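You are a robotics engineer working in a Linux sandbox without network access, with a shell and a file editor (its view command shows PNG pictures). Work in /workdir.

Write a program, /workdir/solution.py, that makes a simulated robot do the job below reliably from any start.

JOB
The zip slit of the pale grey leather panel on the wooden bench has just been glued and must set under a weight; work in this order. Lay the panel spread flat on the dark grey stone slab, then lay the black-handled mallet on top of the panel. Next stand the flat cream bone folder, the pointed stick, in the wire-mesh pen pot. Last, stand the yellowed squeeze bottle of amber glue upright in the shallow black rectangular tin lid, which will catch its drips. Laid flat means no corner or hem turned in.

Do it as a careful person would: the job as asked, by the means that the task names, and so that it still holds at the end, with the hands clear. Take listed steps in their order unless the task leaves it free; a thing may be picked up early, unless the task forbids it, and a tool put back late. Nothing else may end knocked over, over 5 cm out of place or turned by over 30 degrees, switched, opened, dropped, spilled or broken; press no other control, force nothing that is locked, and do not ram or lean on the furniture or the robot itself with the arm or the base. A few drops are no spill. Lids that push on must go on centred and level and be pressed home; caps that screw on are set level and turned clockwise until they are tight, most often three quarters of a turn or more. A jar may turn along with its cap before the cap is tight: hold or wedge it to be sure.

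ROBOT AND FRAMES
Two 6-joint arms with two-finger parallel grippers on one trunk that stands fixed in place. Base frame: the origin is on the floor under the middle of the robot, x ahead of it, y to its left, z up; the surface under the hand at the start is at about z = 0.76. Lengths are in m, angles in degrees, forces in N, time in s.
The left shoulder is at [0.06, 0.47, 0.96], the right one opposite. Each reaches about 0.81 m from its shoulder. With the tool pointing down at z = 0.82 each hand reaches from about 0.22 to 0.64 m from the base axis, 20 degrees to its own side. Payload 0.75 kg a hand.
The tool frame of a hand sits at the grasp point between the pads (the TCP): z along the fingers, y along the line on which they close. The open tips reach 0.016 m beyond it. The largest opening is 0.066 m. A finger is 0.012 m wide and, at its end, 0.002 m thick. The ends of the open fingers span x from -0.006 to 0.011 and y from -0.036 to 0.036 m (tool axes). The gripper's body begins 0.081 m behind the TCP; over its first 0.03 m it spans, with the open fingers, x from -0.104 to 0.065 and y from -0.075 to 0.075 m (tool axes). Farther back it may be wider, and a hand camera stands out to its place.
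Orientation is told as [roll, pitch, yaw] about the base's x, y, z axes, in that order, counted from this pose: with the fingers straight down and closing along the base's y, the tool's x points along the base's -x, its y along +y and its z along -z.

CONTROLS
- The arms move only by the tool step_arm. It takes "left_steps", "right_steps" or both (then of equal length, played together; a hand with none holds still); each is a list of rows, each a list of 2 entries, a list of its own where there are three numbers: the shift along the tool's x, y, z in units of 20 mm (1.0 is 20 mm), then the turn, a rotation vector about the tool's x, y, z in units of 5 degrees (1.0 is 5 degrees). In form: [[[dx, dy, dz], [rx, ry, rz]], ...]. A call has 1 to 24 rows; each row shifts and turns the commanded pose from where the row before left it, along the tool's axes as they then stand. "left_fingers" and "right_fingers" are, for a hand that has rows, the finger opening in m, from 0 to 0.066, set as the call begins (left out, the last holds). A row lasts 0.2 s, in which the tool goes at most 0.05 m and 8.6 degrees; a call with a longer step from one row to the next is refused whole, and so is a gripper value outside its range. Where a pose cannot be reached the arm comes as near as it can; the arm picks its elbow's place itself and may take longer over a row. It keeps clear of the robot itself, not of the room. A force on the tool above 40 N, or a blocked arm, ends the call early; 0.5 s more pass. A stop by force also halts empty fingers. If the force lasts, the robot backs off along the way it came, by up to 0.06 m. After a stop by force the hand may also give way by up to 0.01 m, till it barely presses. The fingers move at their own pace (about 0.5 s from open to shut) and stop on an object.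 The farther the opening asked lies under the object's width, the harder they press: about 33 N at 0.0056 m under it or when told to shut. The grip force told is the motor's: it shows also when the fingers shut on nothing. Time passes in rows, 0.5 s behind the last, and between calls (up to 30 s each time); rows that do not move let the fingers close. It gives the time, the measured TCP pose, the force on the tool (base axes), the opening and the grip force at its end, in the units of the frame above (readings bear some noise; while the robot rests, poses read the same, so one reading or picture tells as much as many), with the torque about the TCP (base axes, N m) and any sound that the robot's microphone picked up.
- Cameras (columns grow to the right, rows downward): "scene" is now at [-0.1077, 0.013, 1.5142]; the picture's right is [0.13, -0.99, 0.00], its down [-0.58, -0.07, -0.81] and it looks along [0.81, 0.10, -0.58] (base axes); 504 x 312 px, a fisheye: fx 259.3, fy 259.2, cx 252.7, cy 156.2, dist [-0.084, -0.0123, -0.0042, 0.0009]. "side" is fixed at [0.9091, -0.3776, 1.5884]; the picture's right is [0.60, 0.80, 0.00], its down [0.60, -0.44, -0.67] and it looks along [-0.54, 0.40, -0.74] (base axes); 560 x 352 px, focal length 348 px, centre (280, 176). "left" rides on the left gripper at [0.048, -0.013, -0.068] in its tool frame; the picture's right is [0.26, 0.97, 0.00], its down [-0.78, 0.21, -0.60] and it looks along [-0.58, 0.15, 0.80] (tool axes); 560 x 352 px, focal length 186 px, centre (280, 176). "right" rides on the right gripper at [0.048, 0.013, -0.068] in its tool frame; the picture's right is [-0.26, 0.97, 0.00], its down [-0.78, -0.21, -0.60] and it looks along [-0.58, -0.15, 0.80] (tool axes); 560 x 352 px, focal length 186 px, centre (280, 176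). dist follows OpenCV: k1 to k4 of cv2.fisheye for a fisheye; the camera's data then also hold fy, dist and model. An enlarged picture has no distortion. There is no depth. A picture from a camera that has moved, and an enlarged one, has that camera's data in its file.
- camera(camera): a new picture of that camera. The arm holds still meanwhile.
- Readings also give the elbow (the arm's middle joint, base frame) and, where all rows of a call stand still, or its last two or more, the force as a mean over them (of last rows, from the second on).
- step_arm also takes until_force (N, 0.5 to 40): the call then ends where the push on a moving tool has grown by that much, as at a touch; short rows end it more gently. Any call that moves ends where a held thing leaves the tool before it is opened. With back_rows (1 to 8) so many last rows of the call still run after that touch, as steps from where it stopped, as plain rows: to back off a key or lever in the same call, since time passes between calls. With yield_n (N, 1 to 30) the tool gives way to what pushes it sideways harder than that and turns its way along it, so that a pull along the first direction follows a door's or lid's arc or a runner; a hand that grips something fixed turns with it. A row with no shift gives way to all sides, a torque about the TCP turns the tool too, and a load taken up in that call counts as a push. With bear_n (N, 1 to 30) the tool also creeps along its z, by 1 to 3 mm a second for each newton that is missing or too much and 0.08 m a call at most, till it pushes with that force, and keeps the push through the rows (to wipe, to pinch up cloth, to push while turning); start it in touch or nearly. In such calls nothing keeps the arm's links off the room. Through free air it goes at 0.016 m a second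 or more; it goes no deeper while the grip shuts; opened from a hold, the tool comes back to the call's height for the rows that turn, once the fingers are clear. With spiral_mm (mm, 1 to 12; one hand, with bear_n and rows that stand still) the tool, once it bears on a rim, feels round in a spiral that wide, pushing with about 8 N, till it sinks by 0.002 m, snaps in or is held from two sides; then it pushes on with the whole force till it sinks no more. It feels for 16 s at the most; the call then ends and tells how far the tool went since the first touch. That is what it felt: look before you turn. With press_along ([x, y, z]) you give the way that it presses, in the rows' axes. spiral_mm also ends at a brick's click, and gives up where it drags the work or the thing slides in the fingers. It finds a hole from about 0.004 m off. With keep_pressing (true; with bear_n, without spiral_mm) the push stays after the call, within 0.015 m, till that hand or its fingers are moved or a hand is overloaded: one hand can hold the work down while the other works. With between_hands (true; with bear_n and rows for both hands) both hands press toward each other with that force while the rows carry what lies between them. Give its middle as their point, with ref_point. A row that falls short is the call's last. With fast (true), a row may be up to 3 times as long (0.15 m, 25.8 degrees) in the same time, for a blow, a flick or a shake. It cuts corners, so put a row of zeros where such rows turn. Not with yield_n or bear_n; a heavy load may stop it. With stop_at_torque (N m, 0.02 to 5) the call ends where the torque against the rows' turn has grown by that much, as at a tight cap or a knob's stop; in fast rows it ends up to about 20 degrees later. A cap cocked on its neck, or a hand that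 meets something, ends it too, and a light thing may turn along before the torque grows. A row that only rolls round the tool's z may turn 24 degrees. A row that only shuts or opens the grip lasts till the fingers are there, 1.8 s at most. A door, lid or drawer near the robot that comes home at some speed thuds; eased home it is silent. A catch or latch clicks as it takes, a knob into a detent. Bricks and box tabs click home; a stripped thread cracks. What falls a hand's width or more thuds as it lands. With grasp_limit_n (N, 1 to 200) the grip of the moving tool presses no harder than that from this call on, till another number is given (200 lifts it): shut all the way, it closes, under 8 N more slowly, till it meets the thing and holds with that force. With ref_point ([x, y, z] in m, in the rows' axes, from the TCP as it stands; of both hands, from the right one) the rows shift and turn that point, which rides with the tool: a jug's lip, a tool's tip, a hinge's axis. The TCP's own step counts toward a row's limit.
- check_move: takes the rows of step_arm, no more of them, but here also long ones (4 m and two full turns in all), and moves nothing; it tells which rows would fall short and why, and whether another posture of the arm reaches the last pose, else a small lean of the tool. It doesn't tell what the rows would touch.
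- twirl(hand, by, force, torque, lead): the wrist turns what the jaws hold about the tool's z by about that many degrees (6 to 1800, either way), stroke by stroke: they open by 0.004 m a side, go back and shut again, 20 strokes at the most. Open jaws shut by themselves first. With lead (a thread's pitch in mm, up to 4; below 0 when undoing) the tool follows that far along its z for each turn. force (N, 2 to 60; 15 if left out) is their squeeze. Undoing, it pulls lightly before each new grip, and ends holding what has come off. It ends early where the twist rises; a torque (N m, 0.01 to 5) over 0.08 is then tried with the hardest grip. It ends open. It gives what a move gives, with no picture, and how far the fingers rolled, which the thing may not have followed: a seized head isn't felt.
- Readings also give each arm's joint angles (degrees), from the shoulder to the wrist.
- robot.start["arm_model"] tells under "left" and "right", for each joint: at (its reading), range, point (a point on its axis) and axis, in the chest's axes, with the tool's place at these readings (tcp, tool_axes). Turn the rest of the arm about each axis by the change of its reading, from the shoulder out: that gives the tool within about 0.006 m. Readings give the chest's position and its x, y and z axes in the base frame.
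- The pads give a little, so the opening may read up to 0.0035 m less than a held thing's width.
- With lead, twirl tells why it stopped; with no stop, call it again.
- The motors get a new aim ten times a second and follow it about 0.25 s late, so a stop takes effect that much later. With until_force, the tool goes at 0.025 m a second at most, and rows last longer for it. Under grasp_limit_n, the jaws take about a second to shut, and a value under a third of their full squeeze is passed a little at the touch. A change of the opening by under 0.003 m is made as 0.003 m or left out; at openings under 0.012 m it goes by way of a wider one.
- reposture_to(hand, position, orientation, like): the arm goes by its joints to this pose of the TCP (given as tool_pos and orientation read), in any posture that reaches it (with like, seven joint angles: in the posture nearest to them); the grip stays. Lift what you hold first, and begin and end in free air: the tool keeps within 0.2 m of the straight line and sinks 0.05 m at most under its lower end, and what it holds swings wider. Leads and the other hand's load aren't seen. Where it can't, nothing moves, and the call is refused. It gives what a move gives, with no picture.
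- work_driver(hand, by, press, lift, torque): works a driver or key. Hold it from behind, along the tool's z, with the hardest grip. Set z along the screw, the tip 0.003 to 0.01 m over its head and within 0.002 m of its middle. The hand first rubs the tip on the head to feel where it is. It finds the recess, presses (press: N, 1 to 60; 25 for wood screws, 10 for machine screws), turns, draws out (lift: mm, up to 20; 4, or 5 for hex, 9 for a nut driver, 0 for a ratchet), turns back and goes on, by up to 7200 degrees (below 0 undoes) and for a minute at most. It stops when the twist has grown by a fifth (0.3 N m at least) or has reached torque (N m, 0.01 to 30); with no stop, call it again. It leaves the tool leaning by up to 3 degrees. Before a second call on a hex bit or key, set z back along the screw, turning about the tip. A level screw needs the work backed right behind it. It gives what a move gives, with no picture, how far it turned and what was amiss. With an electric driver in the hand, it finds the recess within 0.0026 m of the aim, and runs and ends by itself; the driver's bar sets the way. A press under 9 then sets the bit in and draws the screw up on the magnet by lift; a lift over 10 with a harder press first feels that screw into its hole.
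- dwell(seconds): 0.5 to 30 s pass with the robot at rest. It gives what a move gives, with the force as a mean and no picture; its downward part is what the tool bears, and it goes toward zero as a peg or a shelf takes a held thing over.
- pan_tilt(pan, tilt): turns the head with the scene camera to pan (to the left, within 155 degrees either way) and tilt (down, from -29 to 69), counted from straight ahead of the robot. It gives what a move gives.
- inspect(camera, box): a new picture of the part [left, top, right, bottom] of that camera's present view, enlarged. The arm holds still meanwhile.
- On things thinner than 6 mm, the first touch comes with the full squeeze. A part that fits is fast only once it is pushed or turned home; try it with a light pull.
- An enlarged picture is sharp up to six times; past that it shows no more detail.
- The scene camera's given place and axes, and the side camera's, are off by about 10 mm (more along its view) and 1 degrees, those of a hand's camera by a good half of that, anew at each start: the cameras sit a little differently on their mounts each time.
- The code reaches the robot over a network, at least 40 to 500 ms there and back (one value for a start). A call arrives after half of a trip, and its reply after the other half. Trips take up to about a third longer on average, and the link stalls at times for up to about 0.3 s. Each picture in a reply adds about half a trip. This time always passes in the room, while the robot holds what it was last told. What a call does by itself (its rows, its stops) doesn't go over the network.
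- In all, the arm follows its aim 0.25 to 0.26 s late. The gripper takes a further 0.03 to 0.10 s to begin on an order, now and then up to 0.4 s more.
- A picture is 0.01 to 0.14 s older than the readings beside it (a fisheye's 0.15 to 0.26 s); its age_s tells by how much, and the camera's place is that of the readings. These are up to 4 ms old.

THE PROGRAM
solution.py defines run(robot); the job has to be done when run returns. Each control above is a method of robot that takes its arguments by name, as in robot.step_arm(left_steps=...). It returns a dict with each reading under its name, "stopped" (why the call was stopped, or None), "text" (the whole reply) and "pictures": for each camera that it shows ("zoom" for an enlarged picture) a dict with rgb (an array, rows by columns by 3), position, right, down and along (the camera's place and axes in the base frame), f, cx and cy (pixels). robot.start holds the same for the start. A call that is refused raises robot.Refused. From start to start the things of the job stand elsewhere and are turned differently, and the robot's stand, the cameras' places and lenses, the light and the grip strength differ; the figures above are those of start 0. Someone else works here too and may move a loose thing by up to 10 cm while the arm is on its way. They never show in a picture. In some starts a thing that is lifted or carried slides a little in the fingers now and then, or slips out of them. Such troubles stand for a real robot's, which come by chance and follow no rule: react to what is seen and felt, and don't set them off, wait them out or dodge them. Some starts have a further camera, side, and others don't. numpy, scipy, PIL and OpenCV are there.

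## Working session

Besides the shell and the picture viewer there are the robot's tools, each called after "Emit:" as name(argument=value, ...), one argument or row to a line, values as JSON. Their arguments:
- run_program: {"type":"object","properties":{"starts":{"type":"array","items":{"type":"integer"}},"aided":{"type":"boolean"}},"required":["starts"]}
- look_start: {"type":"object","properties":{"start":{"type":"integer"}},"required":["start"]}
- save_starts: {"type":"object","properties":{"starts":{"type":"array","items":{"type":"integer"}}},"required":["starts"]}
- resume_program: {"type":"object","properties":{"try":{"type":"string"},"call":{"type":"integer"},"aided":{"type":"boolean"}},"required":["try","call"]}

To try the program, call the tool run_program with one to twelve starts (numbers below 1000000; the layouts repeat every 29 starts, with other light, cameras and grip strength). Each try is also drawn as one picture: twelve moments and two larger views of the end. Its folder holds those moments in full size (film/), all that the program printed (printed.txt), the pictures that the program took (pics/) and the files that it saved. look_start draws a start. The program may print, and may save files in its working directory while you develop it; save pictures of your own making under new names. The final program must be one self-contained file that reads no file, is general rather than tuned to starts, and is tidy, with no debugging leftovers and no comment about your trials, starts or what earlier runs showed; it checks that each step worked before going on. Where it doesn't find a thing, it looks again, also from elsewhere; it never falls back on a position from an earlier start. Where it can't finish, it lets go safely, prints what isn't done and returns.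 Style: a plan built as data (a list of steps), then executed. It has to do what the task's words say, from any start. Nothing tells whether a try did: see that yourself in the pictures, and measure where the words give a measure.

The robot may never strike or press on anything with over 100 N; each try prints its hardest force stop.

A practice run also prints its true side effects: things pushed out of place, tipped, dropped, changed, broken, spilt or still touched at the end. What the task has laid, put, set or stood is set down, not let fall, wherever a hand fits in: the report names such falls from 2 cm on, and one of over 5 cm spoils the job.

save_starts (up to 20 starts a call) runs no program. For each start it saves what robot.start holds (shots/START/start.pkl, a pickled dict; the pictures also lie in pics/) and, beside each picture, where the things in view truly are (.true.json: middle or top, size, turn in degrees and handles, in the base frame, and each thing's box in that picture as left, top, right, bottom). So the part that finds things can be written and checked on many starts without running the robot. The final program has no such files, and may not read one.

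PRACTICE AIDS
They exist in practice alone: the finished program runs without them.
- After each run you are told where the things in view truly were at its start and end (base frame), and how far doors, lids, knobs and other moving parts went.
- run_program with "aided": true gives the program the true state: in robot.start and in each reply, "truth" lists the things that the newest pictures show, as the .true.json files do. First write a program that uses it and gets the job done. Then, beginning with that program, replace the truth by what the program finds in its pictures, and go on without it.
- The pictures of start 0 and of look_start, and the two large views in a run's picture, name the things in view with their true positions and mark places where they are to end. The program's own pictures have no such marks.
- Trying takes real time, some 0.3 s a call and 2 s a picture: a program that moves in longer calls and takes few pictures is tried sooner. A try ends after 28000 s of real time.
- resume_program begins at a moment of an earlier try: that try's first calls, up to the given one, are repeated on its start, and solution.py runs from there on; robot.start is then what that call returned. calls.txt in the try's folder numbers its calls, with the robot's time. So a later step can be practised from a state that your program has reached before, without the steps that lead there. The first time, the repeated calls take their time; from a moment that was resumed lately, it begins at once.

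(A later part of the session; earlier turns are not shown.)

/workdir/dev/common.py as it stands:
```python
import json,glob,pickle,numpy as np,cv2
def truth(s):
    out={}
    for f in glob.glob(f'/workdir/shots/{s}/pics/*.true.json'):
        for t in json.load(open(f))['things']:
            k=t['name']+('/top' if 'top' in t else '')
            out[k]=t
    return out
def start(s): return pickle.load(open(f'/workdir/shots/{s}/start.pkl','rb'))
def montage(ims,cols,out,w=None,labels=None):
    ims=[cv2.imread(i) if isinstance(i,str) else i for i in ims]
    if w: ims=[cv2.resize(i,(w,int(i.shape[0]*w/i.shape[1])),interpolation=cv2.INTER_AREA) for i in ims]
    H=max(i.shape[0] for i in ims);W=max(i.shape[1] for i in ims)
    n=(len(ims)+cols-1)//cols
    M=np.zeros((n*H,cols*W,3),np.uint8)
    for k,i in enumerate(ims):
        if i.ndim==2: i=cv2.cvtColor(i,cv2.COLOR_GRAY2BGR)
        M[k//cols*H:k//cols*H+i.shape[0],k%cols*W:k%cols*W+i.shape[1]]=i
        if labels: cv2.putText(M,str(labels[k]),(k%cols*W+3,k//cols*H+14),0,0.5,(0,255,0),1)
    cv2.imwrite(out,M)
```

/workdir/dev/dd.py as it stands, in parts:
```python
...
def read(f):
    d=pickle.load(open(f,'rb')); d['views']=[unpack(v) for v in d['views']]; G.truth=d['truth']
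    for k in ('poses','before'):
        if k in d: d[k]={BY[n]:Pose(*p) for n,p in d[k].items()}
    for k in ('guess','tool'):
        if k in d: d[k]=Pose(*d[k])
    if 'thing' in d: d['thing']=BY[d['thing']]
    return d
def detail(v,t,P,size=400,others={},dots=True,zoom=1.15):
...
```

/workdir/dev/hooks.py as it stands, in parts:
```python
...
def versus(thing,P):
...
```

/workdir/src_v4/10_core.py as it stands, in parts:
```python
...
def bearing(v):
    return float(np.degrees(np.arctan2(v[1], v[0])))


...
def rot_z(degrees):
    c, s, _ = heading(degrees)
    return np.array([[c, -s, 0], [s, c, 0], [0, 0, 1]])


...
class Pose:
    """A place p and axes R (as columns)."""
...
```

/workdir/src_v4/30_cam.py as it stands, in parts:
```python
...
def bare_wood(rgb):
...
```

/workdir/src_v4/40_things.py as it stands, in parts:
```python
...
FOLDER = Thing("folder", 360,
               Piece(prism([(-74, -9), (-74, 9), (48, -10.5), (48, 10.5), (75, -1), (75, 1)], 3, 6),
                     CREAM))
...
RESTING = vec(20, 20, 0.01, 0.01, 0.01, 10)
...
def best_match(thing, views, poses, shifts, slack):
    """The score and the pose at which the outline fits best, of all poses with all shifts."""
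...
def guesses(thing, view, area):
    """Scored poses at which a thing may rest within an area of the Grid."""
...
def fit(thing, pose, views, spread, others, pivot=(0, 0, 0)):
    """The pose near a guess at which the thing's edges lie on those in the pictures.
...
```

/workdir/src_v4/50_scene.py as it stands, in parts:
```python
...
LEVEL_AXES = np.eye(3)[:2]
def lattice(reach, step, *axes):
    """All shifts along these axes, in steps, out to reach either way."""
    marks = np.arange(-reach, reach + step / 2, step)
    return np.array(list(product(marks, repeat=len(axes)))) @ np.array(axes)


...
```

Emit:
run_program(
  starts=[72,113,114,115,116,117,118,119,120,121,122,124],
  aided=true,
)

```text
start 72: the program ran to its end; ended at 296 s after 289 calls; force stops 0; side effects: none; picture: runs/039_start72/film.png
truly, at the start (base frame, m): bag panel in work middle [0.33, -0.217, 0.761], its own corners [[0.241, -0.134, 0.761], [0.272, -0.323, 0.762], [0.403, -0.302, 0.761], [0.372, -0.113, 0.761]], 100% lying open; granite slab top [0.401, 0.009, 0.789], turned -88.0 degrees; two-faced mallet middle [0.678, -0.161, 0.772], turned 14.0 degrees; blunt bone folder middle [0.331, 0.145, 0.763], turned 7.0 degrees; pen pot top [0.524, 0.27, 0.764], turned 180.0 degrees; used glue bottle middle [0.612, 0.051, 0.819], turned 10.0 degrees; ink pad lid top [0.464, -0.193, 0.764], turned -89.0 degrees; granite slab middle [0.401, 0.009, 0.775], turned -88.0 degrees; lift-off lid of the ink pad middle [0.464, -0.193, 0.765], turned -89.0 degrees; nozzle cap of the used glue bottle middle [0.612, 0.051, 0.898], turned 10.0 degrees; pen pot middle [0.524, 0.27, 0.809], turned 180.0 degrees
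truly, at the end (base frame, m): bag panel in work middle [0.41, 0.003, 0.791], its own corners [[0.335, 0.098, 0.794], [0.336, -0.094, 0.791], [0.469, -0.092, 0.791], [0.466, 0.1, 0.792]], 100% lying open; granite slab top [0.401, 0.009, 0.789], turned -88.0 degrees; two-faced mallet middle [0.377, -0.04, 0.803], turned -27.0 degrees; blunt bone folder middle [0.537, 0.247, 0.837], turned 110.0 degrees; pen pot top [0.524, 0.27, 0.764], turned 180.0 degrees; used glue bottle middle [0.464, -0.189, 0.823], turned -54.0 degrees; ink pad lid top [0.464, -0.193, 0.764], turned -89.0 degrees; glue brush middle [0.385, -0.676, 0.765], turned -87.0 degrees; lid of the glue pot middle [0.41, -0.75, 0.818], turned -90.0 degrees; glue pot middle [0.41, -0.75, 0.791], turned -90.0 degrees; nozzle cap of the used glue bottle middle [0.464, -0.189, 0.901], turned -54.0 degrees; nozzle cap of the new glue bottle middle [0.55, -0.75, 0.898], turned -70.0 degrees; pen pot middle [0.524, 0.27, 0.809], turned 180.0 degrees; steel star stamp middle [0.38, -0.819, 0.767], turned -90.0 degrees
The job is done.

start 113: the program ran to its end; ended at 491 s after 341 calls; force stops 0; side effects: none; picture: runs/039_start113/film.png
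truly, at the start (base frame, m): bag panel in work middle [0.33, -0.167, 0.761], its own corners [[0.241, -0.084, 0.761], [0.272, -0.273, 0.762], [0.403, -0.252, 0.761], [0.372, -0.063, 0.761]], 100% lying open; granite slab top [0.342, 0.081, 0.789], turned -86.0 degrees; two-faced mallet middle [0.634, -0.018, 0.772], turned 136.0 degrees; blunt bone folder middle [0.372, 0.362, 0.763], turned 59.0 degrees; pen pot top [0.559, 0.299, 0.764], turned -39.0 degrees; used glue bottle middle [0.711, 0.171, 0.819], turned 23.0 degrees; ink pad lid top [0.455, -0.219, 0.764], turned -99.0 degrees; lift-off lid of the ink pad middle [0.455, -0.219, 0.765], turned -99.0 degrees; granite slab middle [0.342, 0.081, 0.775], turned -86.0 degrees; pen pot middle [0.559, 0.299, 0.809], turned -39.0 degrees; nozzle cap of the used glue bottle middle [0.711, 0.171, 0.898], turned 23.0 degrees
truly, at the end (base frame, m): bag panel in work middle [0.351, 0.077, 0.791], its own corners [[0.276, 0.171, 0.791], [0.279, -0.021, 0.791], [0.412, -0.018, 0.791], [0.406, 0.174, 0.791]], 100% lying open; granite slab top [0.342, 0.081, 0.789], turned -86.0 degrees; two-faced mallet middle [0.332, 0.106, 0.803], turned -159.0 degrees; blunt bone folder middle [0.581, 0.279, 0.838], turned 126.0 degrees; pen pot top [0.562, 0.298, 0.764], turned -39.0 degrees; used glue bottle middle [0.453, -0.222, 0.823], turned -76.0 degrees; ink pad lid top [0.455, -0.219, 0.764], turned -99.0 degrees; glue brush middle [0.385, -0.626, 0.765], turned -87.0 degrees; lid of the glue pot middle [0.41, -0.7, 0.818], turned -90.0 degrees; glue pot middle [0.41, -0.7, 0.791], turned -90.0 degrees; nozzle cap of the used glue bottle middle [0.453, -0.222, 0.901], turned -76.0 degrees; nozzle cap of the new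 glue bottle middle [0.55, -0.7, 0.898], turned -70.0 degrees; steel star stamp middle [0.38, -0.769, 0.767], turned -90.0 degrees; new glue bottle middle [0.55, -0.7, 0.819], turned -70.0 degrees
While trying to stand the folder in the pen pot: the folder is no longer where it was.
The job is done.

start 114: the program ran to its end; ended at 345 s after 286 calls; force stops 0; side effects: none; picture: runs/039_start114/film.png
truly, at the start (base frame, m): bag panel in work middle [0.33, -0.167, 0.761], its own corners [[0.241, -0.084, 0.761], [0.272, -0.273, 0.762], [0.403, -0.252, 0.761], [0.372, -0.063, 0.761]], 100% lying open; granite slab top [0.362, 0.057, 0.789], turned -92.0 degrees; two-faced mallet middle [0.724, -0.105, 0.772], turned 123.0 degrees; blunt bone folder middle [0.349, 0.333, 0.763], turned -132.0 degrees; used glue bottle middle [0.657, 0.14, 0.819], turned -161.0 degrees; ink pad lid top [0.483, -0.269, 0.764], turned 167.0 degrees; pen pot middle [0.509, 0.247, 0.809], turned 154.0 degrees; granite slab middle [0.362, 0.057, 0.775], turned -92.0 degrees; lift-off lid of the ink pad middle [0.483, -0.269, 0.765], turned 167.0 degrees; nozzle cap of the used glue bottle middle [0.657, 0.14, 0.898], turned -161.0 degrees; pad of work tickets middle [0.68, 0.335, 0.763], turned -84.0 degrees
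truly, at the end (base frame, m): bag panel in work middle [0.361, 0.061, 0.791], its own corners [[0.301, 0.165, 0.791], [0.275, -0.024, 0.791], [0.406, -0.042, 0.791], [0.43, 0.148, 0.791]], 100% lying open; granite slab top [0.362, 0.057, 0.789], turned -92.0 degrees; two-faced mallet middle [0.362, 0.09, 0.803], turned 171.0 degrees; blunt bone folder middle [0.511, 0.22, 0.838], turned 93.0 degrees; used glue bottle middle [0.483, -0.272, 0.823], turned 99.0 degrees; ink pad lid top [0.483, -0.269, 0.764], turned 167.0 degrees; glue brush middle [0.385, -0.626, 0.765], turned -87.0 degrees; lid of the glue pot middle [0.41, -0.7, 0.818], turned -90.0 degrees; nozzle cap of the used glue bottle middle [0.483, -0.272, 0.901], turned 99.0 degrees; glue pot middle [0.41, -0.7, 0.791], turned -90.0 degrees; nozzle cap of the new glue bottle middle [0.55, -0.7, 0.898], turned -70.0 degrees; steel star stamp middle [0.38, -0.769, 0.767], turned -90.0 degrees; new glue bottle middle [0.55, -0.7, 0.819], turned -70.0 degrees; lift-off lid of the ink pad middle [0.483, -0.269, 0.765], turned 167.0 degrees; pen pot middle [0.509, 0.247, 0.809], turned 154.0 degrees
The job is done.

start 115: the program ran to its end; ended at 232 s after 236 calls; force stops 0; side effects: none; picture: runs/039_start115/film.png
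truly, at the start (base frame, m): bag panel in work middle [0.28, -0.317, 0.761], its own corners [[0.191, -0.234, 0.761], [0.222, -0.423, 0.762], [0.353, -0.402, 0.761], [0.322, -0.213, 0.761]], 100% lying open; granite slab top [0.325, -0.02, 0.789], turned -89.0 degrees; two-faced mallet middle [0.637, -0.152, 0.772], turned 110.0 degrees; blunt bone folder middle [0.278, 0.215, 0.763], turned -99.0 degrees; pen pot top [0.452, 0.213, 0.764], turned -35.0 degrees; used glue bottle middle [0.622, 0.037, 0.819], turned -167.0 degrees; ink pad lid top [0.415, -0.33, 0.764], turned -90.0 degrees; granite slab middle [0.325, -0.02, 0.775], turned -89.0 degrees; pen pot middle [0.452, 0.213, 0.809], turned -35.0 degrees; nozzle cap of the used glue bottle middle [0.622, 0.037, 0.898], turned -167.0 degrees; lift-off lid of the ink pad middle [0.415, -0.33, 0.765], turned -90.0 degrees; pad of work tickets middle [0.63, 0.185, 0.763], turned -84.0 degrees
truly, at the end (base frame, m): bag panel in work middle [0.331, -0.025, 0.791], its own corners [[0.252, 0.065, 0.791], [0.264, -0.126, 0.791], [0.396, -0.117, 0.791], [0.381, 0.075, 0.791]], 100% lying open; granite slab top [0.325, -0.02, 0.789], turned -89.0 degrees; two-faced mallet middle [0.332, 0.003, 0.803], turned 164.0 degrees; blunt bone folder middle [0.47, 0.191, 0.838], turned 126.0 degrees; pen pot top [0.452, 0.213, 0.764], turned -35.0 degrees; used glue bottle middle [0.41, -0.335, 0.823], turned 91.0 degrees; ink pad lid top [0.415, -0.33, 0.764], turned -90.0 degrees; nozzle cap of the used glue bottle middle [0.41, -0.335, 0.901], turned 91.0 degrees; lift-off lid of the ink pad middle [0.415, -0.33, 0.765], turned -90.0 degrees; glue brush middle [0.335, -0.776, 0.765], turned -87.0 degrees; lid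 of the glue pot middle [0.36, -0.85, 0.818], turned -90.0 degrees; pen pot middle [0.452, 0.213, 0.809], turned -35.0 degrees
truly, parts that move: drying fan vanes turns from 0 (shut) to 180 (open) degrees: 0 at the start, 0 to 0 on the way, 0 at the end
The job is done.

start 116: the program ran to its end; ended at 433 s after 314 calls; force stops 0; side effects: none; picture: runs/039_start116/film.png
truly, at the start (base frame, m): bag panel in work middle [0.28, -0.117, 0.761], its own corners [[0.191, -0.034, 0.761], [0.222, -0.223, 0.762], [0.353, -0.202, 0.761], [0.322, -0.013, 0.761]], 100% lying open; granite slab top [0.301, 0.117, 0.789], turned -86.0 degrees; two-faced mallet middle [0.694, 0.076, 0.772], turned 67.0 degrees; blunt bone folder middle [0.251, 0.302, 0.763], turned -138.0 degrees; pen pot top [0.446, 0.379, 0.764], turned 83.0 degrees; used glue bottle middle [0.645, 0.251, 0.819], turned 134.0 degrees; ink pad lid top [0.535, -0.123, 0.764], turned -34.0 degrees; pen pot middle [0.446, 0.379, 0.809], turned 83.0 degrees; nozzle cap of the used glue bottle middle [0.645, 0.251, 0.898], turned 134.0 degrees; granite slab middle [0.301, 0.117, 0.775], turned -86.0 degrees; lift-off lid of the ink pad middle [0.535, -0.123, 0.765], turned -34.0 degrees; pad of work tickets middle [0.63, 0.385, 0.763], turned -84.0 degrees; pencil middle [0.58, 0.56, 0.764], turned -80.0 degrees; rubber stamp middle [0.67, 0.56, 0.799], turned -85.0 degrees
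truly, at the end (base frame, m): bag panel in work middle [0.306, 0.121, 0.791], its own corners [[0.232, 0.215, 0.791], [0.234, 0.023, 0.791], [0.366, 0.026, 0.791], [0.361, 0.218, 0.791]], 100% lying open; granite slab top [0.301, 0.117, 0.789], turned -86.0 degrees; two-faced mallet middle [0.279, 0.095, 0.803], turned -28.0 degrees; blunt bone folder middle [0.44, 0.353, 0.838], turned -107.0 degrees; pen pot top [0.446, 0.379, 0.764], turned 83.0 degrees; used glue bottle middle [0.537, -0.124, 0.823], turned 79.0 degrees; ink pad lid top [0.535, -0.123, 0.764], turned -34.0 degrees; lid of the glue pot middle [0.36, -0.65, 0.818], turned -90.0 degrees; glue brush middle [0.335, -0.576, 0.765], turned -87.0 degrees; glue pot middle [0.36, -0.65, 0.791], turned -90.0 degrees; nozzle cap of the new glue bottle middle [0.5, -0.65, 0.898], turned -70.0 degrees; pen pot middle [0.446, 0.379, 0.809], turned 83.0 degrees; steel star stamp middle [0.33, -0.719, 0.767], turned -90.0 degrees; new glue bottle middle [0.5, -0.65, 0.819], turned -70.0 degrees; crepe rubber block middle [0.54, -0.57, 0.769], turned -70.0 degrees; pencil middle [0.58, 0.56, 0.764], turned -80.0 degrees
While trying to stand the folder in the pen pot: the folder is not in the left hand.
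While trying to stand the folder in the pen pot: the folder is not in the left hand.
While trying to stand the folder in the pen pot: the folder is not in the left hand.
The job is done.

start 117: the program ran to its end; ended at 253 s after 269 calls; force stops 0; side effects: none; picture: runs/039_start117/film.png
truly, at the start (base frame, m): bag panel in work middle [0.28, -0.267, 0.761], its own corners [[0.191, -0.184, 0.761], [0.222, -0.373, 0.762], [0.353, -0.352, 0.761], [0.322, -0.163, 0.761]], 100% lying open; granite slab top [0.323, 0.023, 0.789], turned 174.0 degrees; two-faced mallet middle [0.642, -0.055, 0.772], turned 127.0 degrees; blunt bone folder middle [0.29, 0.174, 0.763], turned 178.0 degrees; pen pot top [0.514, 0.248, 0.764], turned -135.0 degrees; used glue bottle middle [0.503, 0.119, 0.819], turned 7.0 degrees; ink pad lid top [0.537, -0.337, 0.764], turned -73.0 degrees; nozzle cap of the used glue bottle middle [0.503, 0.119, 0.898], turned 7.0 degrees; granite slab middle [0.323, 0.023, 0.775], turned 174.0 degrees; pen pot middle [0.514, 0.248, 0.809], turned -135.0 degrees; pad of work tickets middle [0.63, 0.235, 0.763], turned -84.0 degrees; lift-off lid of the ink pad middle [0.537, -0.337, 0.765], turned -73.0 degrees; pencil middle [0.58, 0.41, 0.764], turned -80.0 degrees
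truly, at the end (base frame, m): bag panel in work middle [0.331, 0.018, 0.791], its own corners [[0.271, 0.122, 0.791], [0.246, -0.068, 0.791], [0.378, -0.084, 0.791], [0.399, 0.107, 0.791]], 100% lying open; granite slab top [0.323, 0.023, 0.789], turned 174.0 degrees; two-faced mallet middle [0.364, -0.013, 0.803], turned 54.0 degrees; blunt bone folder middle [0.542, 0.263, 0.838], turned -150.0 degrees; pen pot top [0.517, 0.249, 0.764], turned -135.0 degrees; used glue bottle middle [0.537, -0.338, 0.823], turned -101.0 degrees; ink pad lid top [0.537, -0.337, 0.764], turned -73.0 degrees; nozzle cap of the used glue bottle middle [0.537, -0.338, 0.901], turned -101.0 degrees; glue brush middle [0.335, -0.726, 0.765], turned -87.0 degrees; lid of the glue pot middle [0.36, -0.8, 0.818], turned -90.0 degrees; glue pot middle [0.36, -0.8, 0.791], turned -90.0 degrees; nozzle cap of the new glue bottle middle [0.5, -0.8, 0.898], turned -70.0 degrees; lift-off lid of the ink pad middle [0.537, -0.337, 0.765], turned -73.0 degrees; pencil middle [0.58, 0.41, 0.764], turned -80.0 degrees; pen pot middle [0.517, 0.249, 0.809], turned -135.0 degrees
truly, parts that move: drying fan vanes turns from 0 (shut) to 180 (open) degrees: 0 at the start, 0 to 0 on the way, 0 at the end
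The job is done.

start 118: the program ran to its end; ended at 294 s after 237 calls; force stops 0; side effects: none; picture: runs/039_start118/film.png
truly, at the start (base frame, m): bag panel in work middle [0.33, -0.367, 0.761], its own corners [[0.241, -0.284, 0.761], [0.272, -0.473, 0.762], [0.403, -0.452, 0.761], [0.372, -0.263, 0.761]], 100% lying open; granite slab top [0.399, -0.026, 0.789], turned 106.0 degrees; two-faced mallet middle [0.729, -0.295, 0.772], turned 97.0 degrees; blunt bone folder middle [0.303, 0.179, 0.763], turned 25.0 degrees; pen pot top [0.518, 0.162, 0.764], turned -162.0 degrees; used glue bottle middle [0.618, -0.136, 0.819], turned 174.0 degrees; ink pad lid top [0.465, -0.38, 0.764], turned -90.0 degrees; granite slab middle [0.399, -0.026, 0.775], turned 106.0 degrees; pen pot middle [0.518, 0.162, 0.809], turned -162.0 degrees; nozzle cap of the used glue bottle middle [0.618, -0.136, 0.898], turned 174.0 degrees; lift-off lid of the ink pad middle [0.465, -0.38, 0.765], turned -90.0 degrees; pad of work tickets middle [0.68, 0.135, 0.763], turned -84.0 degrees; pencil middle [0.63, 0.31, 0.764], turned -80.0 degrees
truly, at the end (base frame, m): bag panel in work middle [0.408, -0.032, 0.791], its own corners [[0.306, 0.033, 0.793], [0.37, -0.147, 0.791], [0.495, -0.102, 0.791], [0.429, 0.078, 0.792]], 100% lying open; granite slab top [0.399, -0.026, 0.789], turned 106.0 degrees; two-faced mallet middle [0.418, -0.059, 0.804], turned 40.0 degrees; blunt bone folder middle [0.527, 0.136, 0.838], turned 89.0 degrees; pen pot top [0.519, 0.161, 0.764], turned -162.0 degrees; used glue bottle middle [0.464, -0.383, 0.823], turned 113.0 degrees; ink pad lid top [0.465, -0.38, 0.764], turned -90.0 degrees; nozzle cap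 of the used glue bottle middle [0.464, -0.383, 0.901], turned 113.0 degrees; lift-off lid of the ink pad middle [0.465, -0.38, 0.765], turned -90.0 degrees
truly, parts that move: drying fan vanes turns from 0 (shut) to 180 (open) degrees: 0 at the start, 0 to 0 on the way, 0 at the end
The job is done.

start 119: the program ran to its end; ended at 292 s after 271 calls; force stops 0; side effects: none; picture: runs/039_start119/film.png
truly, at the start (base frame, m): bag panel in work middle [0.28, -0.217, 0.761], its own corners [[0.191, -0.134, 0.761], [0.222, -0.323, 0.762], [0.353, -0.302, 0.761], [0.322, -0.113, 0.761]], 100% lying open; granite slab top [0.335, 0.023, 0.789], turned 99.0 degrees; two-faced mallet middle [0.598, -0.227, 0.772], turned -8.0 degrees; blunt bone folder middle [0.306, 0.312, 0.763], turned -140.0 degrees; pen pot top [0.448, 0.248, 0.764], turned 139.0 degrees; used glue bottle middle [0.666, 0.118, 0.819], turned -122.0 degrees; ink pad lid top [0.415, -0.23, 0.764], turned -90.0 degrees; pen pot middle [0.448, 0.248, 0.809], turned 139.0 degrees; granite slab middle [0.335, 0.023, 0.775], turned 99.0 degrees; nozzle cap of the used glue bottle middle [0.666, 0.118, 0.898], turned -122.0 degrees; lift-off lid of the ink pad middle [0.415, -0.23, 0.765], turned -90.0 degrees; pad of work tickets middle [0.63, 0.285, 0.763], turned -84.0 degrees; pencil middle [0.58, 0.46, 0.764], turned -80.0 degrees
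truly, at the end (base frame, m): bag panel in work middle [0.347, 0.018, 0.791], its own corners [[0.263, 0.105, 0.795], [0.285, -0.086, 0.791], [0.416, -0.07, 0.791], [0.393, 0.12, 0.791]], 100% lying open; granite slab top [0.335, 0.023, 0.789], turned 99.0 degrees; two-faced mallet middle [0.332, -0.013, 0.803], turned -12.0 degrees; blunt bone folder middle [0.442, 0.222, 0.837], turned 74.0 degrees; pen pot top [0.448, 0.248, 0.764], turned 139.0 degrees; used glue bottle middle [0.412, -0.228, 0.823], turned -127.0 degrees; ink pad lid top [0.415, -0.23, 0.764], turned -90.0 degrees; glue brush middle [0.335, -0.676, 0.765], turned -87.0 degrees; lid of the glue pot middle [0.36, -0.75, 0.818], turned -90.0 degrees; nozzle cap of the used glue bottle middle [0.412, -0.228, 0.901], turned -127.0 degrees; glue pot middle [0.36, -0.75, 0.791], turned -90.0 degrees; nozzle cap of the new glue bottle middle [0.5, -0.75, 0.898], turned -70.0 degrees; pen pot middle [0.448, 0.248, 0.809], turned 139.0 degrees; new glue bottle middle [0.5, -0.75, 0.819], turned -70.0 degrees; lift-off lid of the ink pad middle [0.415, -0.23, 0.765], turned -90.0 degrees; steel star stamp middle [0.33, -0.819, 0.767], turned -90.0 degrees
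The job is done.

start 120: the program ran to its end; ended at 283 s after 241 calls; force stops 0; side effects: none; picture: runs/039_start120/film.png
truly, at the start (base frame, m): bag panel in work middle [0.33, -0.367, 0.761], its own corners [[0.241, -0.284, 0.761], [0.272, -0.473, 0.762], [0.403, -0.452, 0.761], [0.372, -0.263, 0.761]], 100% lying open; granite slab top [0.349, -0.063, 0.789], turned -96.0 degrees; two-faced mallet middle [0.753, -0.281, 0.772], turned 50.0 degrees; blunt bone folder middle [0.316, 0.193, 0.763], turned 111.0 degrees; pen pot top [0.527, 0.086, 0.764], turned 175.0 degrees; used glue bottle middle [0.615, -0.112, 0.819], turned 55.0 degrees; ink pad lid top [0.445, -0.358, 0.764], turned 90.0 degrees; granite slab middle [0.349, -0.063, 0.775], turned -96.0 degrees; pen pot middle [0.527, 0.086, 0.809], turned 175.0 degrees; nozzle cap of the used glue bottle middle [0.615, -0.112, 0.898], turned 55.0 degrees; lift-off lid of the ink pad middle [0.445, -0.358, 0.765], turned 90.0 degrees; pad of work tickets middle [0.68, 0.135, 0.763], turned -84.0 degrees; pencil middle [0.63, 0.31, 0.764], turned -80.0 degrees
truly, at the end (base frame, m): bag panel in work middle [0.354, -0.066, 0.791], its own corners [[0.287, 0.035, 0.794], [0.274, -0.157, 0.791], [0.406, -0.165, 0.791], [0.418, 0.026, 0.792]], 100% lying open; granite slab top [0.349, -0.063, 0.789], turned -96.0 degrees; two-faced mallet middle [0.346, -0.097, 0.803], turned -1.0 degrees; blunt bone folder middle [0.557, 0.092, 0.838], turned -161.0 degrees; pen pot top [0.529, 0.086, 0.764], turned 176.0 degrees; used glue bottle middle [0.446, -0.363, 0.823], turned -42.0 degrees; ink pad lid top [0.445, -0.358, 0.764], turned 90.0 degrees; nozzle cap of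 the used glue bottle middle [0.446, -0.363, 0.901], turned -42.0 degrees; lift-off lid of the ink pad middle [0.445, -0.358, 0.765], turned 90.0 degrees
truly, parts that move: drying fan vanes turns from 0 (shut) to 180 (open) degrees: 0 at the start, 0 to 0 on the way, 0 at the end
The job is done.

start 121: the program ran to its end; ended at 371 s after 328 calls; force stops 0; side effects: none; picture: runs/039_start121/film.png
truly, at the start (base frame, m): bag panel in work middle [0.33, -0.267, 0.761], its own corners [[0.241, -0.184, 0.761], [0.272, -0.373, 0.762], [0.403, -0.352, 0.761], [0.372, -0.163, 0.761]], 100% lying open; granite slab top [0.388, -0.016, 0.789], turned 175.0 degrees; two-faced mallet middle [0.685, -0.191, 0.772], turned 113.0 degrees; blunt bone folder middle [0.324, 0.148, 0.763], turned 23.0 degrees; pen pot top [0.506, 0.166, 0.764], turned 55.0 degrees; used glue bottle middle [0.627, 0.118, 0.819], turned 74.0 degrees; ink pad lid top [0.473, -0.317, 0.764], turned 111.0 degrees; granite slab middle [0.388, -0.016, 0.775], turned 175.0 degrees; pen pot middle [0.506, 0.166, 0.809], turned 55.0 degrees; nozzle cap of the used glue bottle middle [0.627, 0.118, 0.898], turned 74.0 degrees; lift-off lid of the ink pad middle [0.473, -0.317, 0.765], turned 111.0 degrees
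truly, at the end (base frame, m): bag panel in work middle [0.392, -0.017, 0.791], its own corners [[0.326, 0.084, 0.791], [0.311, -0.107, 0.791], [0.443, -0.116, 0.791], [0.455, 0.075, 0.791]], 100% lying open; granite slab top [0.388, -0.016, 0.789], turned 175.0 degrees; two-faced mallet middle [0.42, -0.052, 0.803], turned 46.0 degrees; blunt bone folder middle [0.514, 0.141, 0.837], turned 90.0 degrees; used glue bottle middle [0.476, -0.318, 0.823], turned -24.0 degrees; ink pad lid top [0.473, -0.317, 0.764], turned 111.0 degrees; nozzle cap of the used glue bottle middle [0.476, -0.318, 0.901], turned -24.0 degrees; glue brush middle [0.385, -0.726, 0.765], turned -87.0 degrees; lift-off lid of the ink pad middle [0.473, -0.317, 0.765], turned 111.0 degrees; lid of the glue pot middle [0.41, -0.8, 0.818], turned -90.0 degrees; glue pot middle [0.41, -0.8, 0.791], turned -90.0 degrees
The job is done.

start 122: the program ran to its end; ended at 321 s after 313 calls; force stops 0; side effects: none; picture: runs/039_start122/film.png
truly, at the start (base frame, m): bag panel in work middle [0.28, -0.217, 0.761], its own corners [[0.191, -0.134, 0.761], [0.222, -0.323, 0.762], [0.353, -0.302, 0.761], [0.322, -0.113, 0.761]], 100% lying open; granite slab top [0.35, 0.03, 0.789], turned -90.0 degrees; two-faced mallet middle [0.557, -0.223, 0.772], turned -10.0 degrees; blunt bone folder middle [0.242, 0.221, 0.763], turned -126.0 degrees; pen pot top [0.409, 0.304, 0.764], turned 48.0 degrees; used glue bottle middle [0.611, 0.035, 0.819], turned -136.0 degrees; ink pad lid top [0.404, -0.212, 0.764], turned 94.0 degrees; lift-off lid of the ink pad middle [0.404, -0.212, 0.765], turned 94.0 degrees; granite slab middle [0.35, 0.03, 0.775], turned -90.0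 degrees; pen pot middle [0.409, 0.304, 0.809], turned 48.0 degrees; nozzle cap of the used glue bottle middle [0.611, 0.035, 0.898], turned -136.0 degrees
truly, at the end (base frame, m): bag panel in work middle [0.357, 0.022, 0.791], its own corners [[0.286, 0.119, 0.791], [0.282, -0.073, 0.791], [0.415, -0.074, 0.791], [0.414, 0.118, 0.791]], 100% lying open; granite slab top [0.35, 0.03, 0.789], turned -90.0 degrees; two-faced mallet middle [0.332, -0.004, 0.803], turned -29.0 degrees; blunt bone folder middle [0.435, 0.318, 0.838], turned -152.0 degrees; pen pot top [0.41, 0.305, 0.764], turned 47.0 degrees; used glue bottle middle [0.405, -0.213, 0.823], turned -144.0 degrees; ink pad lid top [0.404, -0.212, 0.764], turned 94.0 degrees; glue brush middle [0.335, -0.676, 0.765], turned -87.0 degrees; pen pot middle [0.41, 0.305, 0.809], turned 47.0 degrees; lid of the glue pot middle [0.36, -0.75, 0.818], turned -90.0 degrees; nozzle cap of the used glue bottle middle [0.405, -0.213, 0.901], turned -144.0 degrees; glue pot middle [0.36, -0.75, 0.791], turned -90.0 degrees; nozzle cap of the new glue bottle middle [0.5, -0.75, 0.898], turned -70.0 degrees; new glue bottle middle [0.5, -0.75, 0.819], turned -70.0 degrees; pencil middle [0.58, 0.46, 0.764], turned -80.0 degrees; steel star stamp middle [0.33, -0.819, 0.767], turned -90.0 degrees
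While trying to lay the mallet on the panel: stopped in row 7 (right hand): the held thing left the tool.
The job is done.

start 124: the program ran to its end; ended at 432 s after 342 calls; force stops 0; side effects: two-faced mallet was let fall 3 cm into its place; picture: runs/039_start124/film.png
truly, at the start (base frame, m): bag panel in work middle [0.33, -0.317, 0.761], its own corners [[0.241, -0.234, 0.761], [0.272, -0.423, 0.762], [0.403, -0.402, 0.761], [0.372, -0.213, 0.761]], 100% lying open; granite slab top [0.349, -0.057, 0.789], turned -55.0 degrees; two-faced mallet middle [0.744, -0.24, 0.772], turned 42.0 degrees; blunt bone folder middle [0.357, 0.139, 0.763], turned 4.0 degrees; pen pot top [0.547, 0.128, 0.764], turned -98.0 degrees; used glue bottle middle [0.683, 0.004, 0.819], turned 128.0 degrees; ink pad lid top [0.465, -0.33, 0.764], turned -90.0 degrees; granite slab middle [0.349, -0.057, 0.775], turned -55.0 degrees; pen pot middle [0.547, 0.128, 0.809], turned -98.0 degrees; lift-off lid of the ink pad middle [0.465, -0.33, 0.765], turned -90.0 degrees; nozzle cap of the used glue bottle middle [0.683, 0.004, 0.898], turned 128.0 degrees; pad of work tickets middle [0.68, 0.185, 0.763], turned -84.0 degrees
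truly, at the end (base frame, m): bag panel in work middle [0.352, -0.053, 0.791], its own corners [[0.237, -0.015, 0.793], [0.345, -0.174, 0.791], [0.454, -0.099, 0.791], [0.345, 0.059, 0.791]], 100% lying open; granite slab top [0.349, -0.057, 0.789], turned -55.0 degrees; two-faced mallet middle [0.358, -0.094, 0.803], turned 15.0 degrees; blunt bone folder middle [0.559, 0.103, 0.838], turned 103.0 degrees; pen pot top [0.548, 0.127, 0.764], turned -99.0 degrees; used glue bottle middle [0.466, -0.328, 0.823], turned 34.0 degrees; ink pad lid top [0.465, -0.33, 0.764], turned -90.0 degrees; nozzle cap of the used glue bottle middle [0.466, -0.328, 0.901], turned 34.0 degrees; lift-off lid of the ink pad middle [0.465, -0.33, 0.765], turned -90.0 degrees; glue brush middle [0.385, -0.776, 0.765], turned -87.0 degrees
truly, parts that move: drying fan vanes turns from 0 (shut) to 180 (open) degrees: 0 at the start, 0 to 0 on the way, 0 at the end
While trying to lay the mallet on the panel: the mallet is not in the right hand.
While trying to lay the mallet on the panel: stopped in row 12 (right hand): the held thing left the tool.
While trying to lay the mallet on the panel: stopped in row 13 (right hand): the held thing left the tool.
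While trying to stand the folder in the pen pot: stopped in row 1 (left hand): the held thing left the tool.
The job is done.
```

```bash
cd /workdir && cp runs/039*/*.npy dev/cal/; show(){ echo "== $1"; awk "/STEP $2/{f=1} f&&/STEP ->/{exit} f" runs/$1/log.txt | grep -v "fit#" | grep -A3 "fingers\|HELD\|!" | cut -c1-150; }; show 039_start124 "lay the"; show 039_start122 "lay the"; show 039_start116 "stand the folder"
```

```text
== 039_start124
158   fingers r [ 695.1 -198.   787.4] F[-21. -13.  11.] w30.2 -> r [ 694.9 -198.1  785.3] F[-16. -11.  10.] w19.1
159    mv 2 r [ 696.1 -197.4  785. ] F[-21. -14.  12.] w19.1 off [ 1.6 -0.6  3. ] 0.3 e57
161   fingers r [ 696.1 -197.4  785. ] F[-21. -14.  12.] w19.1 -> r [ 696.3 -196.8  784.3] F[-6. -5.  8.] w13.3
165    ! stopped in row 11 (right hand): the held thing left the tool; the commanded pose is now the measured one
174    mv 27 r [ 247.4 -501.1 1050.7] F[10.  0.  3.] w0.0 off [-2.6 -1.1  0.7] 1.1 e122
174 survey d12 missing [] cpu 3
186    mv 17 r [ 606.8 -242.1  946.7] F[-16.  -8.  -0.] w29.9 off [-2.5 -1.3 -5.6] 0.8 e73
--
200   fingers r [ 679.6 -203.3  782.5] F[-24. -11.   4.] w29.9 -> r [ 680.1 -204.3  782.9] F[-23. -10.   4.] w19.1
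201    mv 2 r [ 679.2 -204.8  779.5] F[8. 3. 4.] w19.4 off [-0.1 -2.4 -3. ] 0.2 e53
203   fingers r [ 679.2 -204.8  779.5] F[8. 3. 4.] w19.4 -> r [ 679.6 -204.2  780.6] F[9. 3. 6.] w13.7
208    mv 5 r [ 624.8 -222.1  799.2] F[  2.   0. -14.] w13.7 off [ -8.   -1.1 -13.6] 2.7 e75
209    mv 2 r [ 632.4 -219.4  813.2] F[  0.   1. -13.] w13.7 off [-0.4  1.6  0.4] 0.2 e75
209   HELD mallet before: err [-1.8 -3.1 -3.7] -0.8 tilt 1/3 after: err [-1.8 -3.1 -3.7] -0.8 tilt 1/3 w13.7
209 survey d18 missing [] cpu 1
218    ! stopped in row 12 (right hand): the held thing left the tool; the commanded pose is now the measured one
218    mv 21 r [ 533.7 -159.5  844.8] F[-1. -2.  1.] w0.0 off [ 202.6 -129.     0.3] 12.4 e91
223    mv 21 r [ 247.6 -499.8 1050.1] F[ 9. -0.  0.] w0.0 off [-2.4  0.2  0.1] 1.5 e122
223 survey d19 missing [] cpu 3
--
250   fingers r [ 574.4 -190.7  786. ] F[-15.  -8.   4.] w29.9 -> r [ 575.5 -190.4  785.2] F[-14.  -6.   3.] w13.7
252    mv 4 r [ 569.8 -194.3  804.3] F[ 13.   6. -12.] w13.7 off [-2.3 -1.8 -9.6] 1.0 e58
253    mv 2 r [ 571.5 -194.6  813.3] F[  8.   4. -12.] w13.7 off [-0.7 -2.1 -0.6] 0.4 e58
253   HELD mallet before: err [-3.3 -2.2  0.7] -1.2 tilt 0/1 after: err [-3.4 -1.1  0.8] -0.7 tilt 1/1 w13.7
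253 survey d25 missing [] cpu 1
268    ! stopped in row 13 (right hand): the held thing left the tool; the commanded pose is now the measured one
268    mv 24 r [338.1 -35.7 853.7] F[-4. -7. -2.] w0.0 off [ 3.2 -3.6  7.8] 2.0 e80
273    mv 19 r [ 246.7 -500.1 1043.2] F[ 4.  2. -9.] w0.0 off [-3.3 -0.1 -6.8] 1.5 e123
273 survey d26 missing [] cpu 4
== 039_start122
166   fingers r [ 561.4 -161.2  783.3] F[-9. -5.  4.] w30.4 -> r [ 561.7 -160.9  783.3] F[-4. -4.  5.] w13.2
168    mv 4 r [ 556.1 -163.4  802.9] F[  6.   2. -12.] w13.2 off [ -4.8  -2.6 -10.5] 1.8 e62
169    mv 2 r [ 562.4 -158.2  815.1] F[20.  9. -9.] w13.2 off [1.5 2.5 1.7] 0.9 e61
169   HELD mallet before: err [-5.8  5.7  0.1] 0.6 tilt 1/3 after: err [-6.5  5.9 -0.5] 0.4 tilt 1/3 w13.2
169 survey d18 missing [] cpu 1
175    ! stopped in row 7 (right hand): the held thing left the tool; the commanded pose is now the measured one
175    mv 18 r [ 550.4 -150.   843.2] F[-2.  0. -1.] w0.0 off [ 197.7 -199.6   -2.3] 18.9 e63
183    mv 16 r [ 248.9 -501.3 1051. ] F[10. -0.  4.] w0.0 off [-1.1 -1.3  1. ] 1.3 e121
183 survey d19 missing [] cpu 3
--
203   fingers r [ 549.9 -152.8  784.4] F[-18. -10.   4.] w30.0 -> r [ 549.9 -152.2  784.4] F[-17. -10.   3.] w13.2
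204    mv 4 r [ 540.9 -156.6  799.5] F[ 17.   8. -11.] w13.2 off [ -7.9  -3.2 -14. ] 2.1 e66
205    mv 3 r [ 551.1 -152.1  815.4] F[  3.   1. -12.] w13.2 off [2.2 1.3 2. ] 0.6 e64
205   HELD mallet before: err [-5.9  6.9  0.1] -0.2 tilt 0/2 after: err [-6.8  6.  -0.8] -0.2 tilt 1/2 w13.2
205 survey d25 missing [] cpu 1
213    mv 18 r [357.5  45.7 846. ] F[-11. -19.  -2.] w13.2 off [ 4.3 -4.9  0.4] 2.1 e67
213   HELD mallet before: err [-8.   3.2 -0. ] -0.4 tilt 2/4 after: err [-7.9  4.1  0.4] -0.3 tilt 3/4 w13.2
215    mv 2 r [353.9  48.3 829.8] F[1. 3. 3.] w13.2 off [ 0.5 -1.  -1.9] 0.7 e68
216    mv 3 r [352.1  49.9 820.7] F[2. 3. 2.] w13.2 off [-1.4  0.5 -1. ] 0.2 e68
218    mv 4 r [353.5  49.7 815.4] F[0. 3. 3.] w13.2 off [0.1 0.4 1.7] 0.2 e68
220   fingers r [353.5  49.7 815.4] F[0. 3. 3.] w13.2 -> r [353.5  49.5 815.1] F[ 0.  1. -0.] w30.4
222    mv 4 r [346.1  35.7 866.3] F[10. 18. -5.] w30.4 off [0.8 1.1 3.5] 0.4 e72
226    mv 17 r [ 248.7 -500.6 1052.1] F[ 2.  2. -5.] w30.4 off [-1.3 -0.6  2.1] 2.6 e121
226 survey d28 missing [] cpu 1
== 039_start116
228   fingers l [221.5 279.1 785.5] F[1. 1. 5.] w34.3 -> l [221.4 278.9 785.4] F[-1. -0.  4.] w0.0
231    mv 12 l [ 245.6  500.1 1049.3] F[-4. -2. -8.] w0.0 off [-4.4  0.1 -0.7] 0.5 e121
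231 survey d21 missing [] cpu 1
241    mv 7 l [231.2 317.2 955.6] F[-6.  7. -3.] w34.0 off [1.8 4.1 0. ] 0.5 e132
--
251    ! left hand out of reach, approached as far as the arm can: row 2 (row 2: the arm would meet the robot's body; short by 0.009 m and 0.0 degrees
251    mv 2 l [229.  284.5 796. ] F[ 0. -3.  7.] w34.0 off [-1.2 -0.9  7.4] 0.4 e141
252    ! left hand out of reach, approached as far as the arm can: row 1 (row 1: the arm would meet the robot's body; short by 0.004 m and 0.0 degrees
252    mv 4 l [229.  284.8 795.9] F[ 1. -2.  7.] w34.0 off [-2.  -1.2 15.3] 0.4 e141
255    mv 10 l [228.9 285.3 795.5] F[-1. -2.  7.] w34.0 off [-2.4 -1.  18.8] 0.5 e141
258    mv 10 l [228.7 285.7 795.2] F[-1. -0.  5.] w34.0 off [-2.6 -0.6 18.5] 0.5 e142
--
263   fingers l [228.5 286.1 794.8] F[-1. -1.  5.] w34.0 -> l [228.9 286.4 794.4] F[0. 1. 6.] w0.0
267    mv 12 l [ 248.5  498.3 1049.3] F[-7. -2. -8.] w0.0 off [-1.5 -1.7 -0.7] 0.6 e121
267 survey d26 missing [] cpu 1
279    mv 18 l [231.1 317.6 958.8] F[-6.  8. -2.] w34.0 off [1.2 3.2 2.5] 0.6 e131
--
290    ! left hand out of reach, approached as far as the arm can: row 2 (row 2: the arm would meet the robot's body; short by 0.004 m and 0.0 degrees
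290    mv 2 l [230.3 281.  792.5] F[ 1. -3.  6.] w34.0 off [ 0.7 -0.3  3.9] 0.3 e141
291    ! left hand out of reach, approached as far as the arm can: row 2 (row 2: the arm would meet the robot's body; short by 0.004 m and 0.0 degrees
291    mv 3 l [230.3 281.3 790.9] F[ 1. -3.  6.] w34.0 off [-0.1 -0.6 10.4] 0.3 e141
293    mv 8 l [230.2 281.9 790.6] F[-0. -2.  6.] w34.0 off [-0.5 -0.3 14. ] 0.3 e141
296    mv 8 l [230.  282.3 790.3] F[ 0. -1.  5.] w34.0 off [-0.7  0.1 13.7] 0.4 e141
--
300   fingers l [229.7 282.3 790.1] F[0. 0. 5.] w34.0 -> l [230.  282.  789.8] F[-1. -1.  5.] w0.0
307    mv 25 l [ 247.7  498.7 1050.8] F[-6. -2. -7.] w0.0 off [-2.3 -1.3  0.8] 0.6 e121
307 survey d31 missing [] cpu 1
319    mv 18 l [232.3 316.6 958.4] F[-7.  7. -3.] w34.0 off [2.9 2.5 1.8] 0.6 e131
--
334   fingers l [222.  276.6 777.8] F[-4.  8. 12.] w33.8 -> l [222.  276.5 777.7] F[-6.  6. 13.] w20.7
336    mv 4 l [220.9 279.2 802.4] F[ -1.   0. -11.] w20.7 off [-2.1  2.2 -4.2] 0.8 e141
337    mv 1 l [223.1 276.9 806.6] F[ -1.   0. -11.] w20.7 off [ 0.1 -0.1 -0. ] 0.3 e141
337   HELD folder before: err [12.1  9.7 -0.6] -0.8 tilt 0/0 after: err [12.2  9.2  0.5] -1.0 tilt 1/0 w20.7
337 survey d37 missing [] cpu 1
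351    mv 28 l [ 444.5  359.7 1014.7] F[-12.  -4.   2.] w20.7 off [-0.9 -0.6 -1. ] 1.1 e99
351   HELD folder before: err [  2.4   4.5 -15.6] -8.1 tilt 81/82 after: err [  2.2   2.8 -14.8] -7.6 tilt 82/82 w20.7
357    mv 13 l [446.9 360.3 911.5] F[-11.  -2.   6.] w20.7 off [ 1.7 -0.4  0.3] 0.4 e99
358    mv 3 l [445.9 360.4 900.9] F[-8. -2.  5.] w20.7 off [ 0.6 -0.2 -0.2] 0.6 e99
360    mv 4 l [445.3 360.6 892.5] F[-12.  -3.   6.] w20.7 off [ 0.1 -0.  -0.6] 0.2 e99
363   fingers l [445.3 360.6 892.5] F[-12.  -3.   6.] w20.7 -> l [445.5 360.6 892.5] F[-2.  0. -0.] w33.6
365    mv 4 l [453.8 408.2 899.1] F[-12.  -5.   6.] w33.6 off [-1.4 -1.4  0.9] 0.4 e93
370    mv 21 l [ 246.4  502.6 1048.1] F[ 1.  2. -9.] w33.6 off [-3.6  2.6 -1.9] 1.0 e122
370 survey d40 missing [] cpu 1
```

```bash
cd /workdir && cat dev/dd.py | head -40; awk "/STEP stand the folder/{f=1} f" runs/039_start116/log.txt | head -24 | cut -c1-210; grep "folder" runs/039_start116/log.txt | head -5
```

```text
import sys,time,os; sys.path.insert(0,'/workdir/dev')
from common import *
for f in sorted(glob.glob('/workdir/src/*.py')): exec(compile(open(f).read(),f,'exec'))
_h=open('/workdir/dev/hooks.py').read(); exec(_h[:_h.index('_fit=fit')])
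BY={t.name:t for t in THINGS}
def unpack(d):
    v=View(cv2.imdecode(d['rgb'],1),Pose(*d['pose']),d['K'][0,0],d['K'][:2,2]); v.arm_balls=d['balls']; return v
def read(f):
    d=pickle.load(open(f,'rb')); d['views']=[unpack(v) for v in d['views']]; G.truth=d['truth']
    for k in ('poses','before'):
        if k in d: d[k]={BY[n]:Pose(*p) for n,p in d[k].items()}
    for k in ('guess','tool'):
        if k in d: d[k]=Pose(*d[k])
    if 'thing' in d: d['thing']=BY[d['thing']]
    return d
def detail(v,t,P,size=400,others={},dots=True,zoom=1.15):
    pts,n,c=t.outline(P,v.pose.p,0.003); sh=v.shows(pts)
    for o,pl in others.items():
        if o is not t: sh&=~o.hides(pl,pts,v.pose.p)
    off,cl=nearest_edges(v,pts,n,c,0.0025)
    u=v.project(pts); H,W=v.rgb.shape[:2]; uc=np.clip(u,0,[W,H]); m=(uc.min(0)+uc.max(0))/2; k=size/((uc.max(0)-uc.min(0)).max()*zoom+10)
    A=np.array([[k,0,size/2-k*m[0]],[0,k,size/2-k*m[1]]])
    im=cv2.warpAffine((255*(np.clip(v.rgb,0,255)/255)**0.8)[:,:,::-1].astype(np.uint8),A,(size,size),flags=cv2.INTER_CUBIC)
    if dots:
      for q,w,s in zip(u,cl,sh): cv2.circle(im,tuple(int(round(x*16)) for x in np.clip(A@[*q,1],-999,9999)),14,((0,255,0) if w>.4 else (0,0,255)) if s else (255,0,0),-1,cv2.LINE_AA,4)
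    return im
199 STEP stand the folder in the pen pot
209    mv 7 l [230.9 317.  956.8] F[-6.  7. -1.] w34.3 off [2.1 4.3 1.5] 0.5 e131
209   fit#41 folder 2  0.91 [262. 313. 760.] 41 err [11.1 11.   0.5] -0.6 tilt 0/0
211    mv 2 l [227.3 279.7 904.3] F[ 3. -0.  6.] w34.3 off [ 1.2 -1.7  2.2] 0.3 e133
211   fit#42 folder 2  0.90 [262. 313. 760.] 42 err [10.9 10.9  0.5] -0.5 tilt 0/0
214    mv 2 l [224.2 280.5 826.3] F[ 2. -1.  6.] w34.3 off [-2.  -0.9  0.1] 0.4 e140
214   fit#43 folder 2  0.88 [264. 314. 760.] 41 err [12.6 12.   0.5] -1.3 tilt 0/0
216    mv 2 l [226.5 280.5 806.6] F[ 3. -1.  6.] w34.3 off [ 1.2 -0.5 -1.8] 0.5 e141
216   fit#44 folder 2  0.90 [262. 313. 760.] 41 err [11.3 11.2  0.5] -1.0 tilt 0/0
218    mv 2 l [223.  278.9 788.7] F[ 3. -2.  6.] w34.3 off [0.7 0.5 0.1] 0.2 e141
220    mv 3 l [222.5 278.8 786.2] F[ 0. -0.  6.] w34.3 off [0.9 1.  5.6] 0.2 e141
222    mv 5 l [222.1 279.  786. ] F[2. 0. 7.] w34.3 off [0.9 1.5 9.3] 0.2 e141
224    mv 5 l [221.8 279.  785.6] F[2. 1. 6.] w34.3 off [0.6 1.5 8.9] 0.3 e141
226    mv 5 l [221.5 279.1 785.5] F[1. 1. 5.] w34.3 off [0.3 1.6 8.8] 0.3 e142
228   fingers l [221.5 279.1 785.5] F[1. 1. 5.] w34.3 -> l [221.4 278.9 785.4] F[-1. -0.  4.] w0.0
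231    mv 12 l [ 245.6  500.1 1049.3] F[-4. -2. -8.] w0.0 off [-4.4  0.1 -0.7] 0.5 e121
231   fit#46 pen pot 1  0.98 [450. 382. 760.] 4 err [4.1 3.1 0. ] -0.4 tilt 0/0
231   fit#48 tin lid 1  0.81 [ 537. -123.  760.] 146 err [ 1.8 -0.3 -0.2] 0.1 tilt 0/0
231   fit#50 folder 1  0.87 [262. 314. 760.] 41 err [11.4 11.5  0.5] -0.5 tilt 0/0
231 survey d21 missing [] cpu 1
241    mv 7 l [231.2 317.2 955.6] F[-6.  7. -3.] w34.0 off [1.8 4.1 0. ] 0.5 e132
241   fit#52 folder 2  0.87 [262. 313. 760.] 42 err [10.9 10.9  0.5] -0.4 tilt 0/0
244    mv 2 l [228.2 279.7 904.9] F[2. 0. 6.] w34.0 off [ 1.5 -2.3  2.8] 0.4 e133
244   fit#53 folder 2  0.91 [263. 313. 760.] 41 err [11.6 11.3  0.5] -0.9 tilt 0/0
199 STEP stand the folder in the pen pot
209   fit#41 folder 2  0.91 [262. 313. 760.] 41 err [11.1 11.   0.5] -0.6 tilt 0/0
211   fit#42 folder 2  0.90 [262. 313. 760.] 42 err [10.9 10.9  0.5] -0.5 tilt 0/0
214   fit#43 folder 2  0.88 [264. 314. 760.] 41 err [12.6 12.   0.5] -1.3 tilt 0/0
216   fit#44 folder 2  0.90 [262. 313. 760.] 41 err [11.3 11.2  0.5] -1.0 tilt 0/0
```

```bash
cd /workdir && ls runs/039_start116/ | grep pkl | sed -n 14,22p; cat > /tmp/x.py <<'EOF'
exec(open('/workdir/dev/dd.py').read())
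fs=sorted(glob.glob('/workdir/runs/039_start116/d*folder.pkl'))
d=read(fs[1]); ims=[detail(v,FOLDER,d['guess'],400,zoom=1.5) for v in d['views']]
s=read('/workdir/runs/039_start116/d001_survey.pkl'); ims.append(detail(s['views'][0],FOLDER,s['poses'][FOLDER],400,zoom=1.5))
cv2.imwrite('/workdir/dev/v.png',np.hstack(ims))
v=s['views'][0]
wood = cv2.erode(np.uint8(bare_wood(v.rgb)), np.ones((9, 9), np.uint8))
bench = cv2.fillConvexPoly(wood * 0, cv2.convexHull(cv2.findNonZero(wood)), 1) > 0
for sc,P in sorted(guesses(FOLDER,v,bench),key=first,reverse=True)[:3]: print(sc,1000*P.p,bearing(P.R[:,0]))
P=s['poses'][FOLDER]
for b in (0,-.008,-.016,-.024):
    Q=P*Pose([b,0,0],rot_z(180)); R,su=fit(FOLDER,Q,[v],RESTING,{}); print(b,su,versus(FOLDER,R),best_match(FOLDER,[v],[Q],lattice(.012,.002,*LEVEL_AXES),.002)[0])
print(best_match(FOLDER,[v],[P],lattice(.012,.002,*LEVEL_AXES),.002)[0])
EOF
python /tmp/x.py
```

```text
d014_panel.pkl
d015_mallet.pkl
d016_survey.pkl
d017_folder.pkl
d018_folder.pkl
d019_folder.pkl
d020_folder.pkl
d021_survey.pkl
d022_folder.pkl
0.74741375 [261.5 311.5 760. ] 40.0
0.38234624 [632.8 111.1 760. ] 155.0
0.3817787 [511.9 381.8 760. ] 29.999999999999996
0 1.0 err [0.3 1.6 0.5] -0.2 tilt 0/0 0.7318349
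-0.008 1.0 err [0.3 1.5 0.5] -0.2 tilt 0/0 0.73341066
-0.016 1.0 err [0.2 1.5 0.5] -0.2 tilt 0/0 0.74068195
-0.024 1.0 err [0.2 1.5 0.5] -0.2 tilt 0/0 0.728247
0.67121816
```

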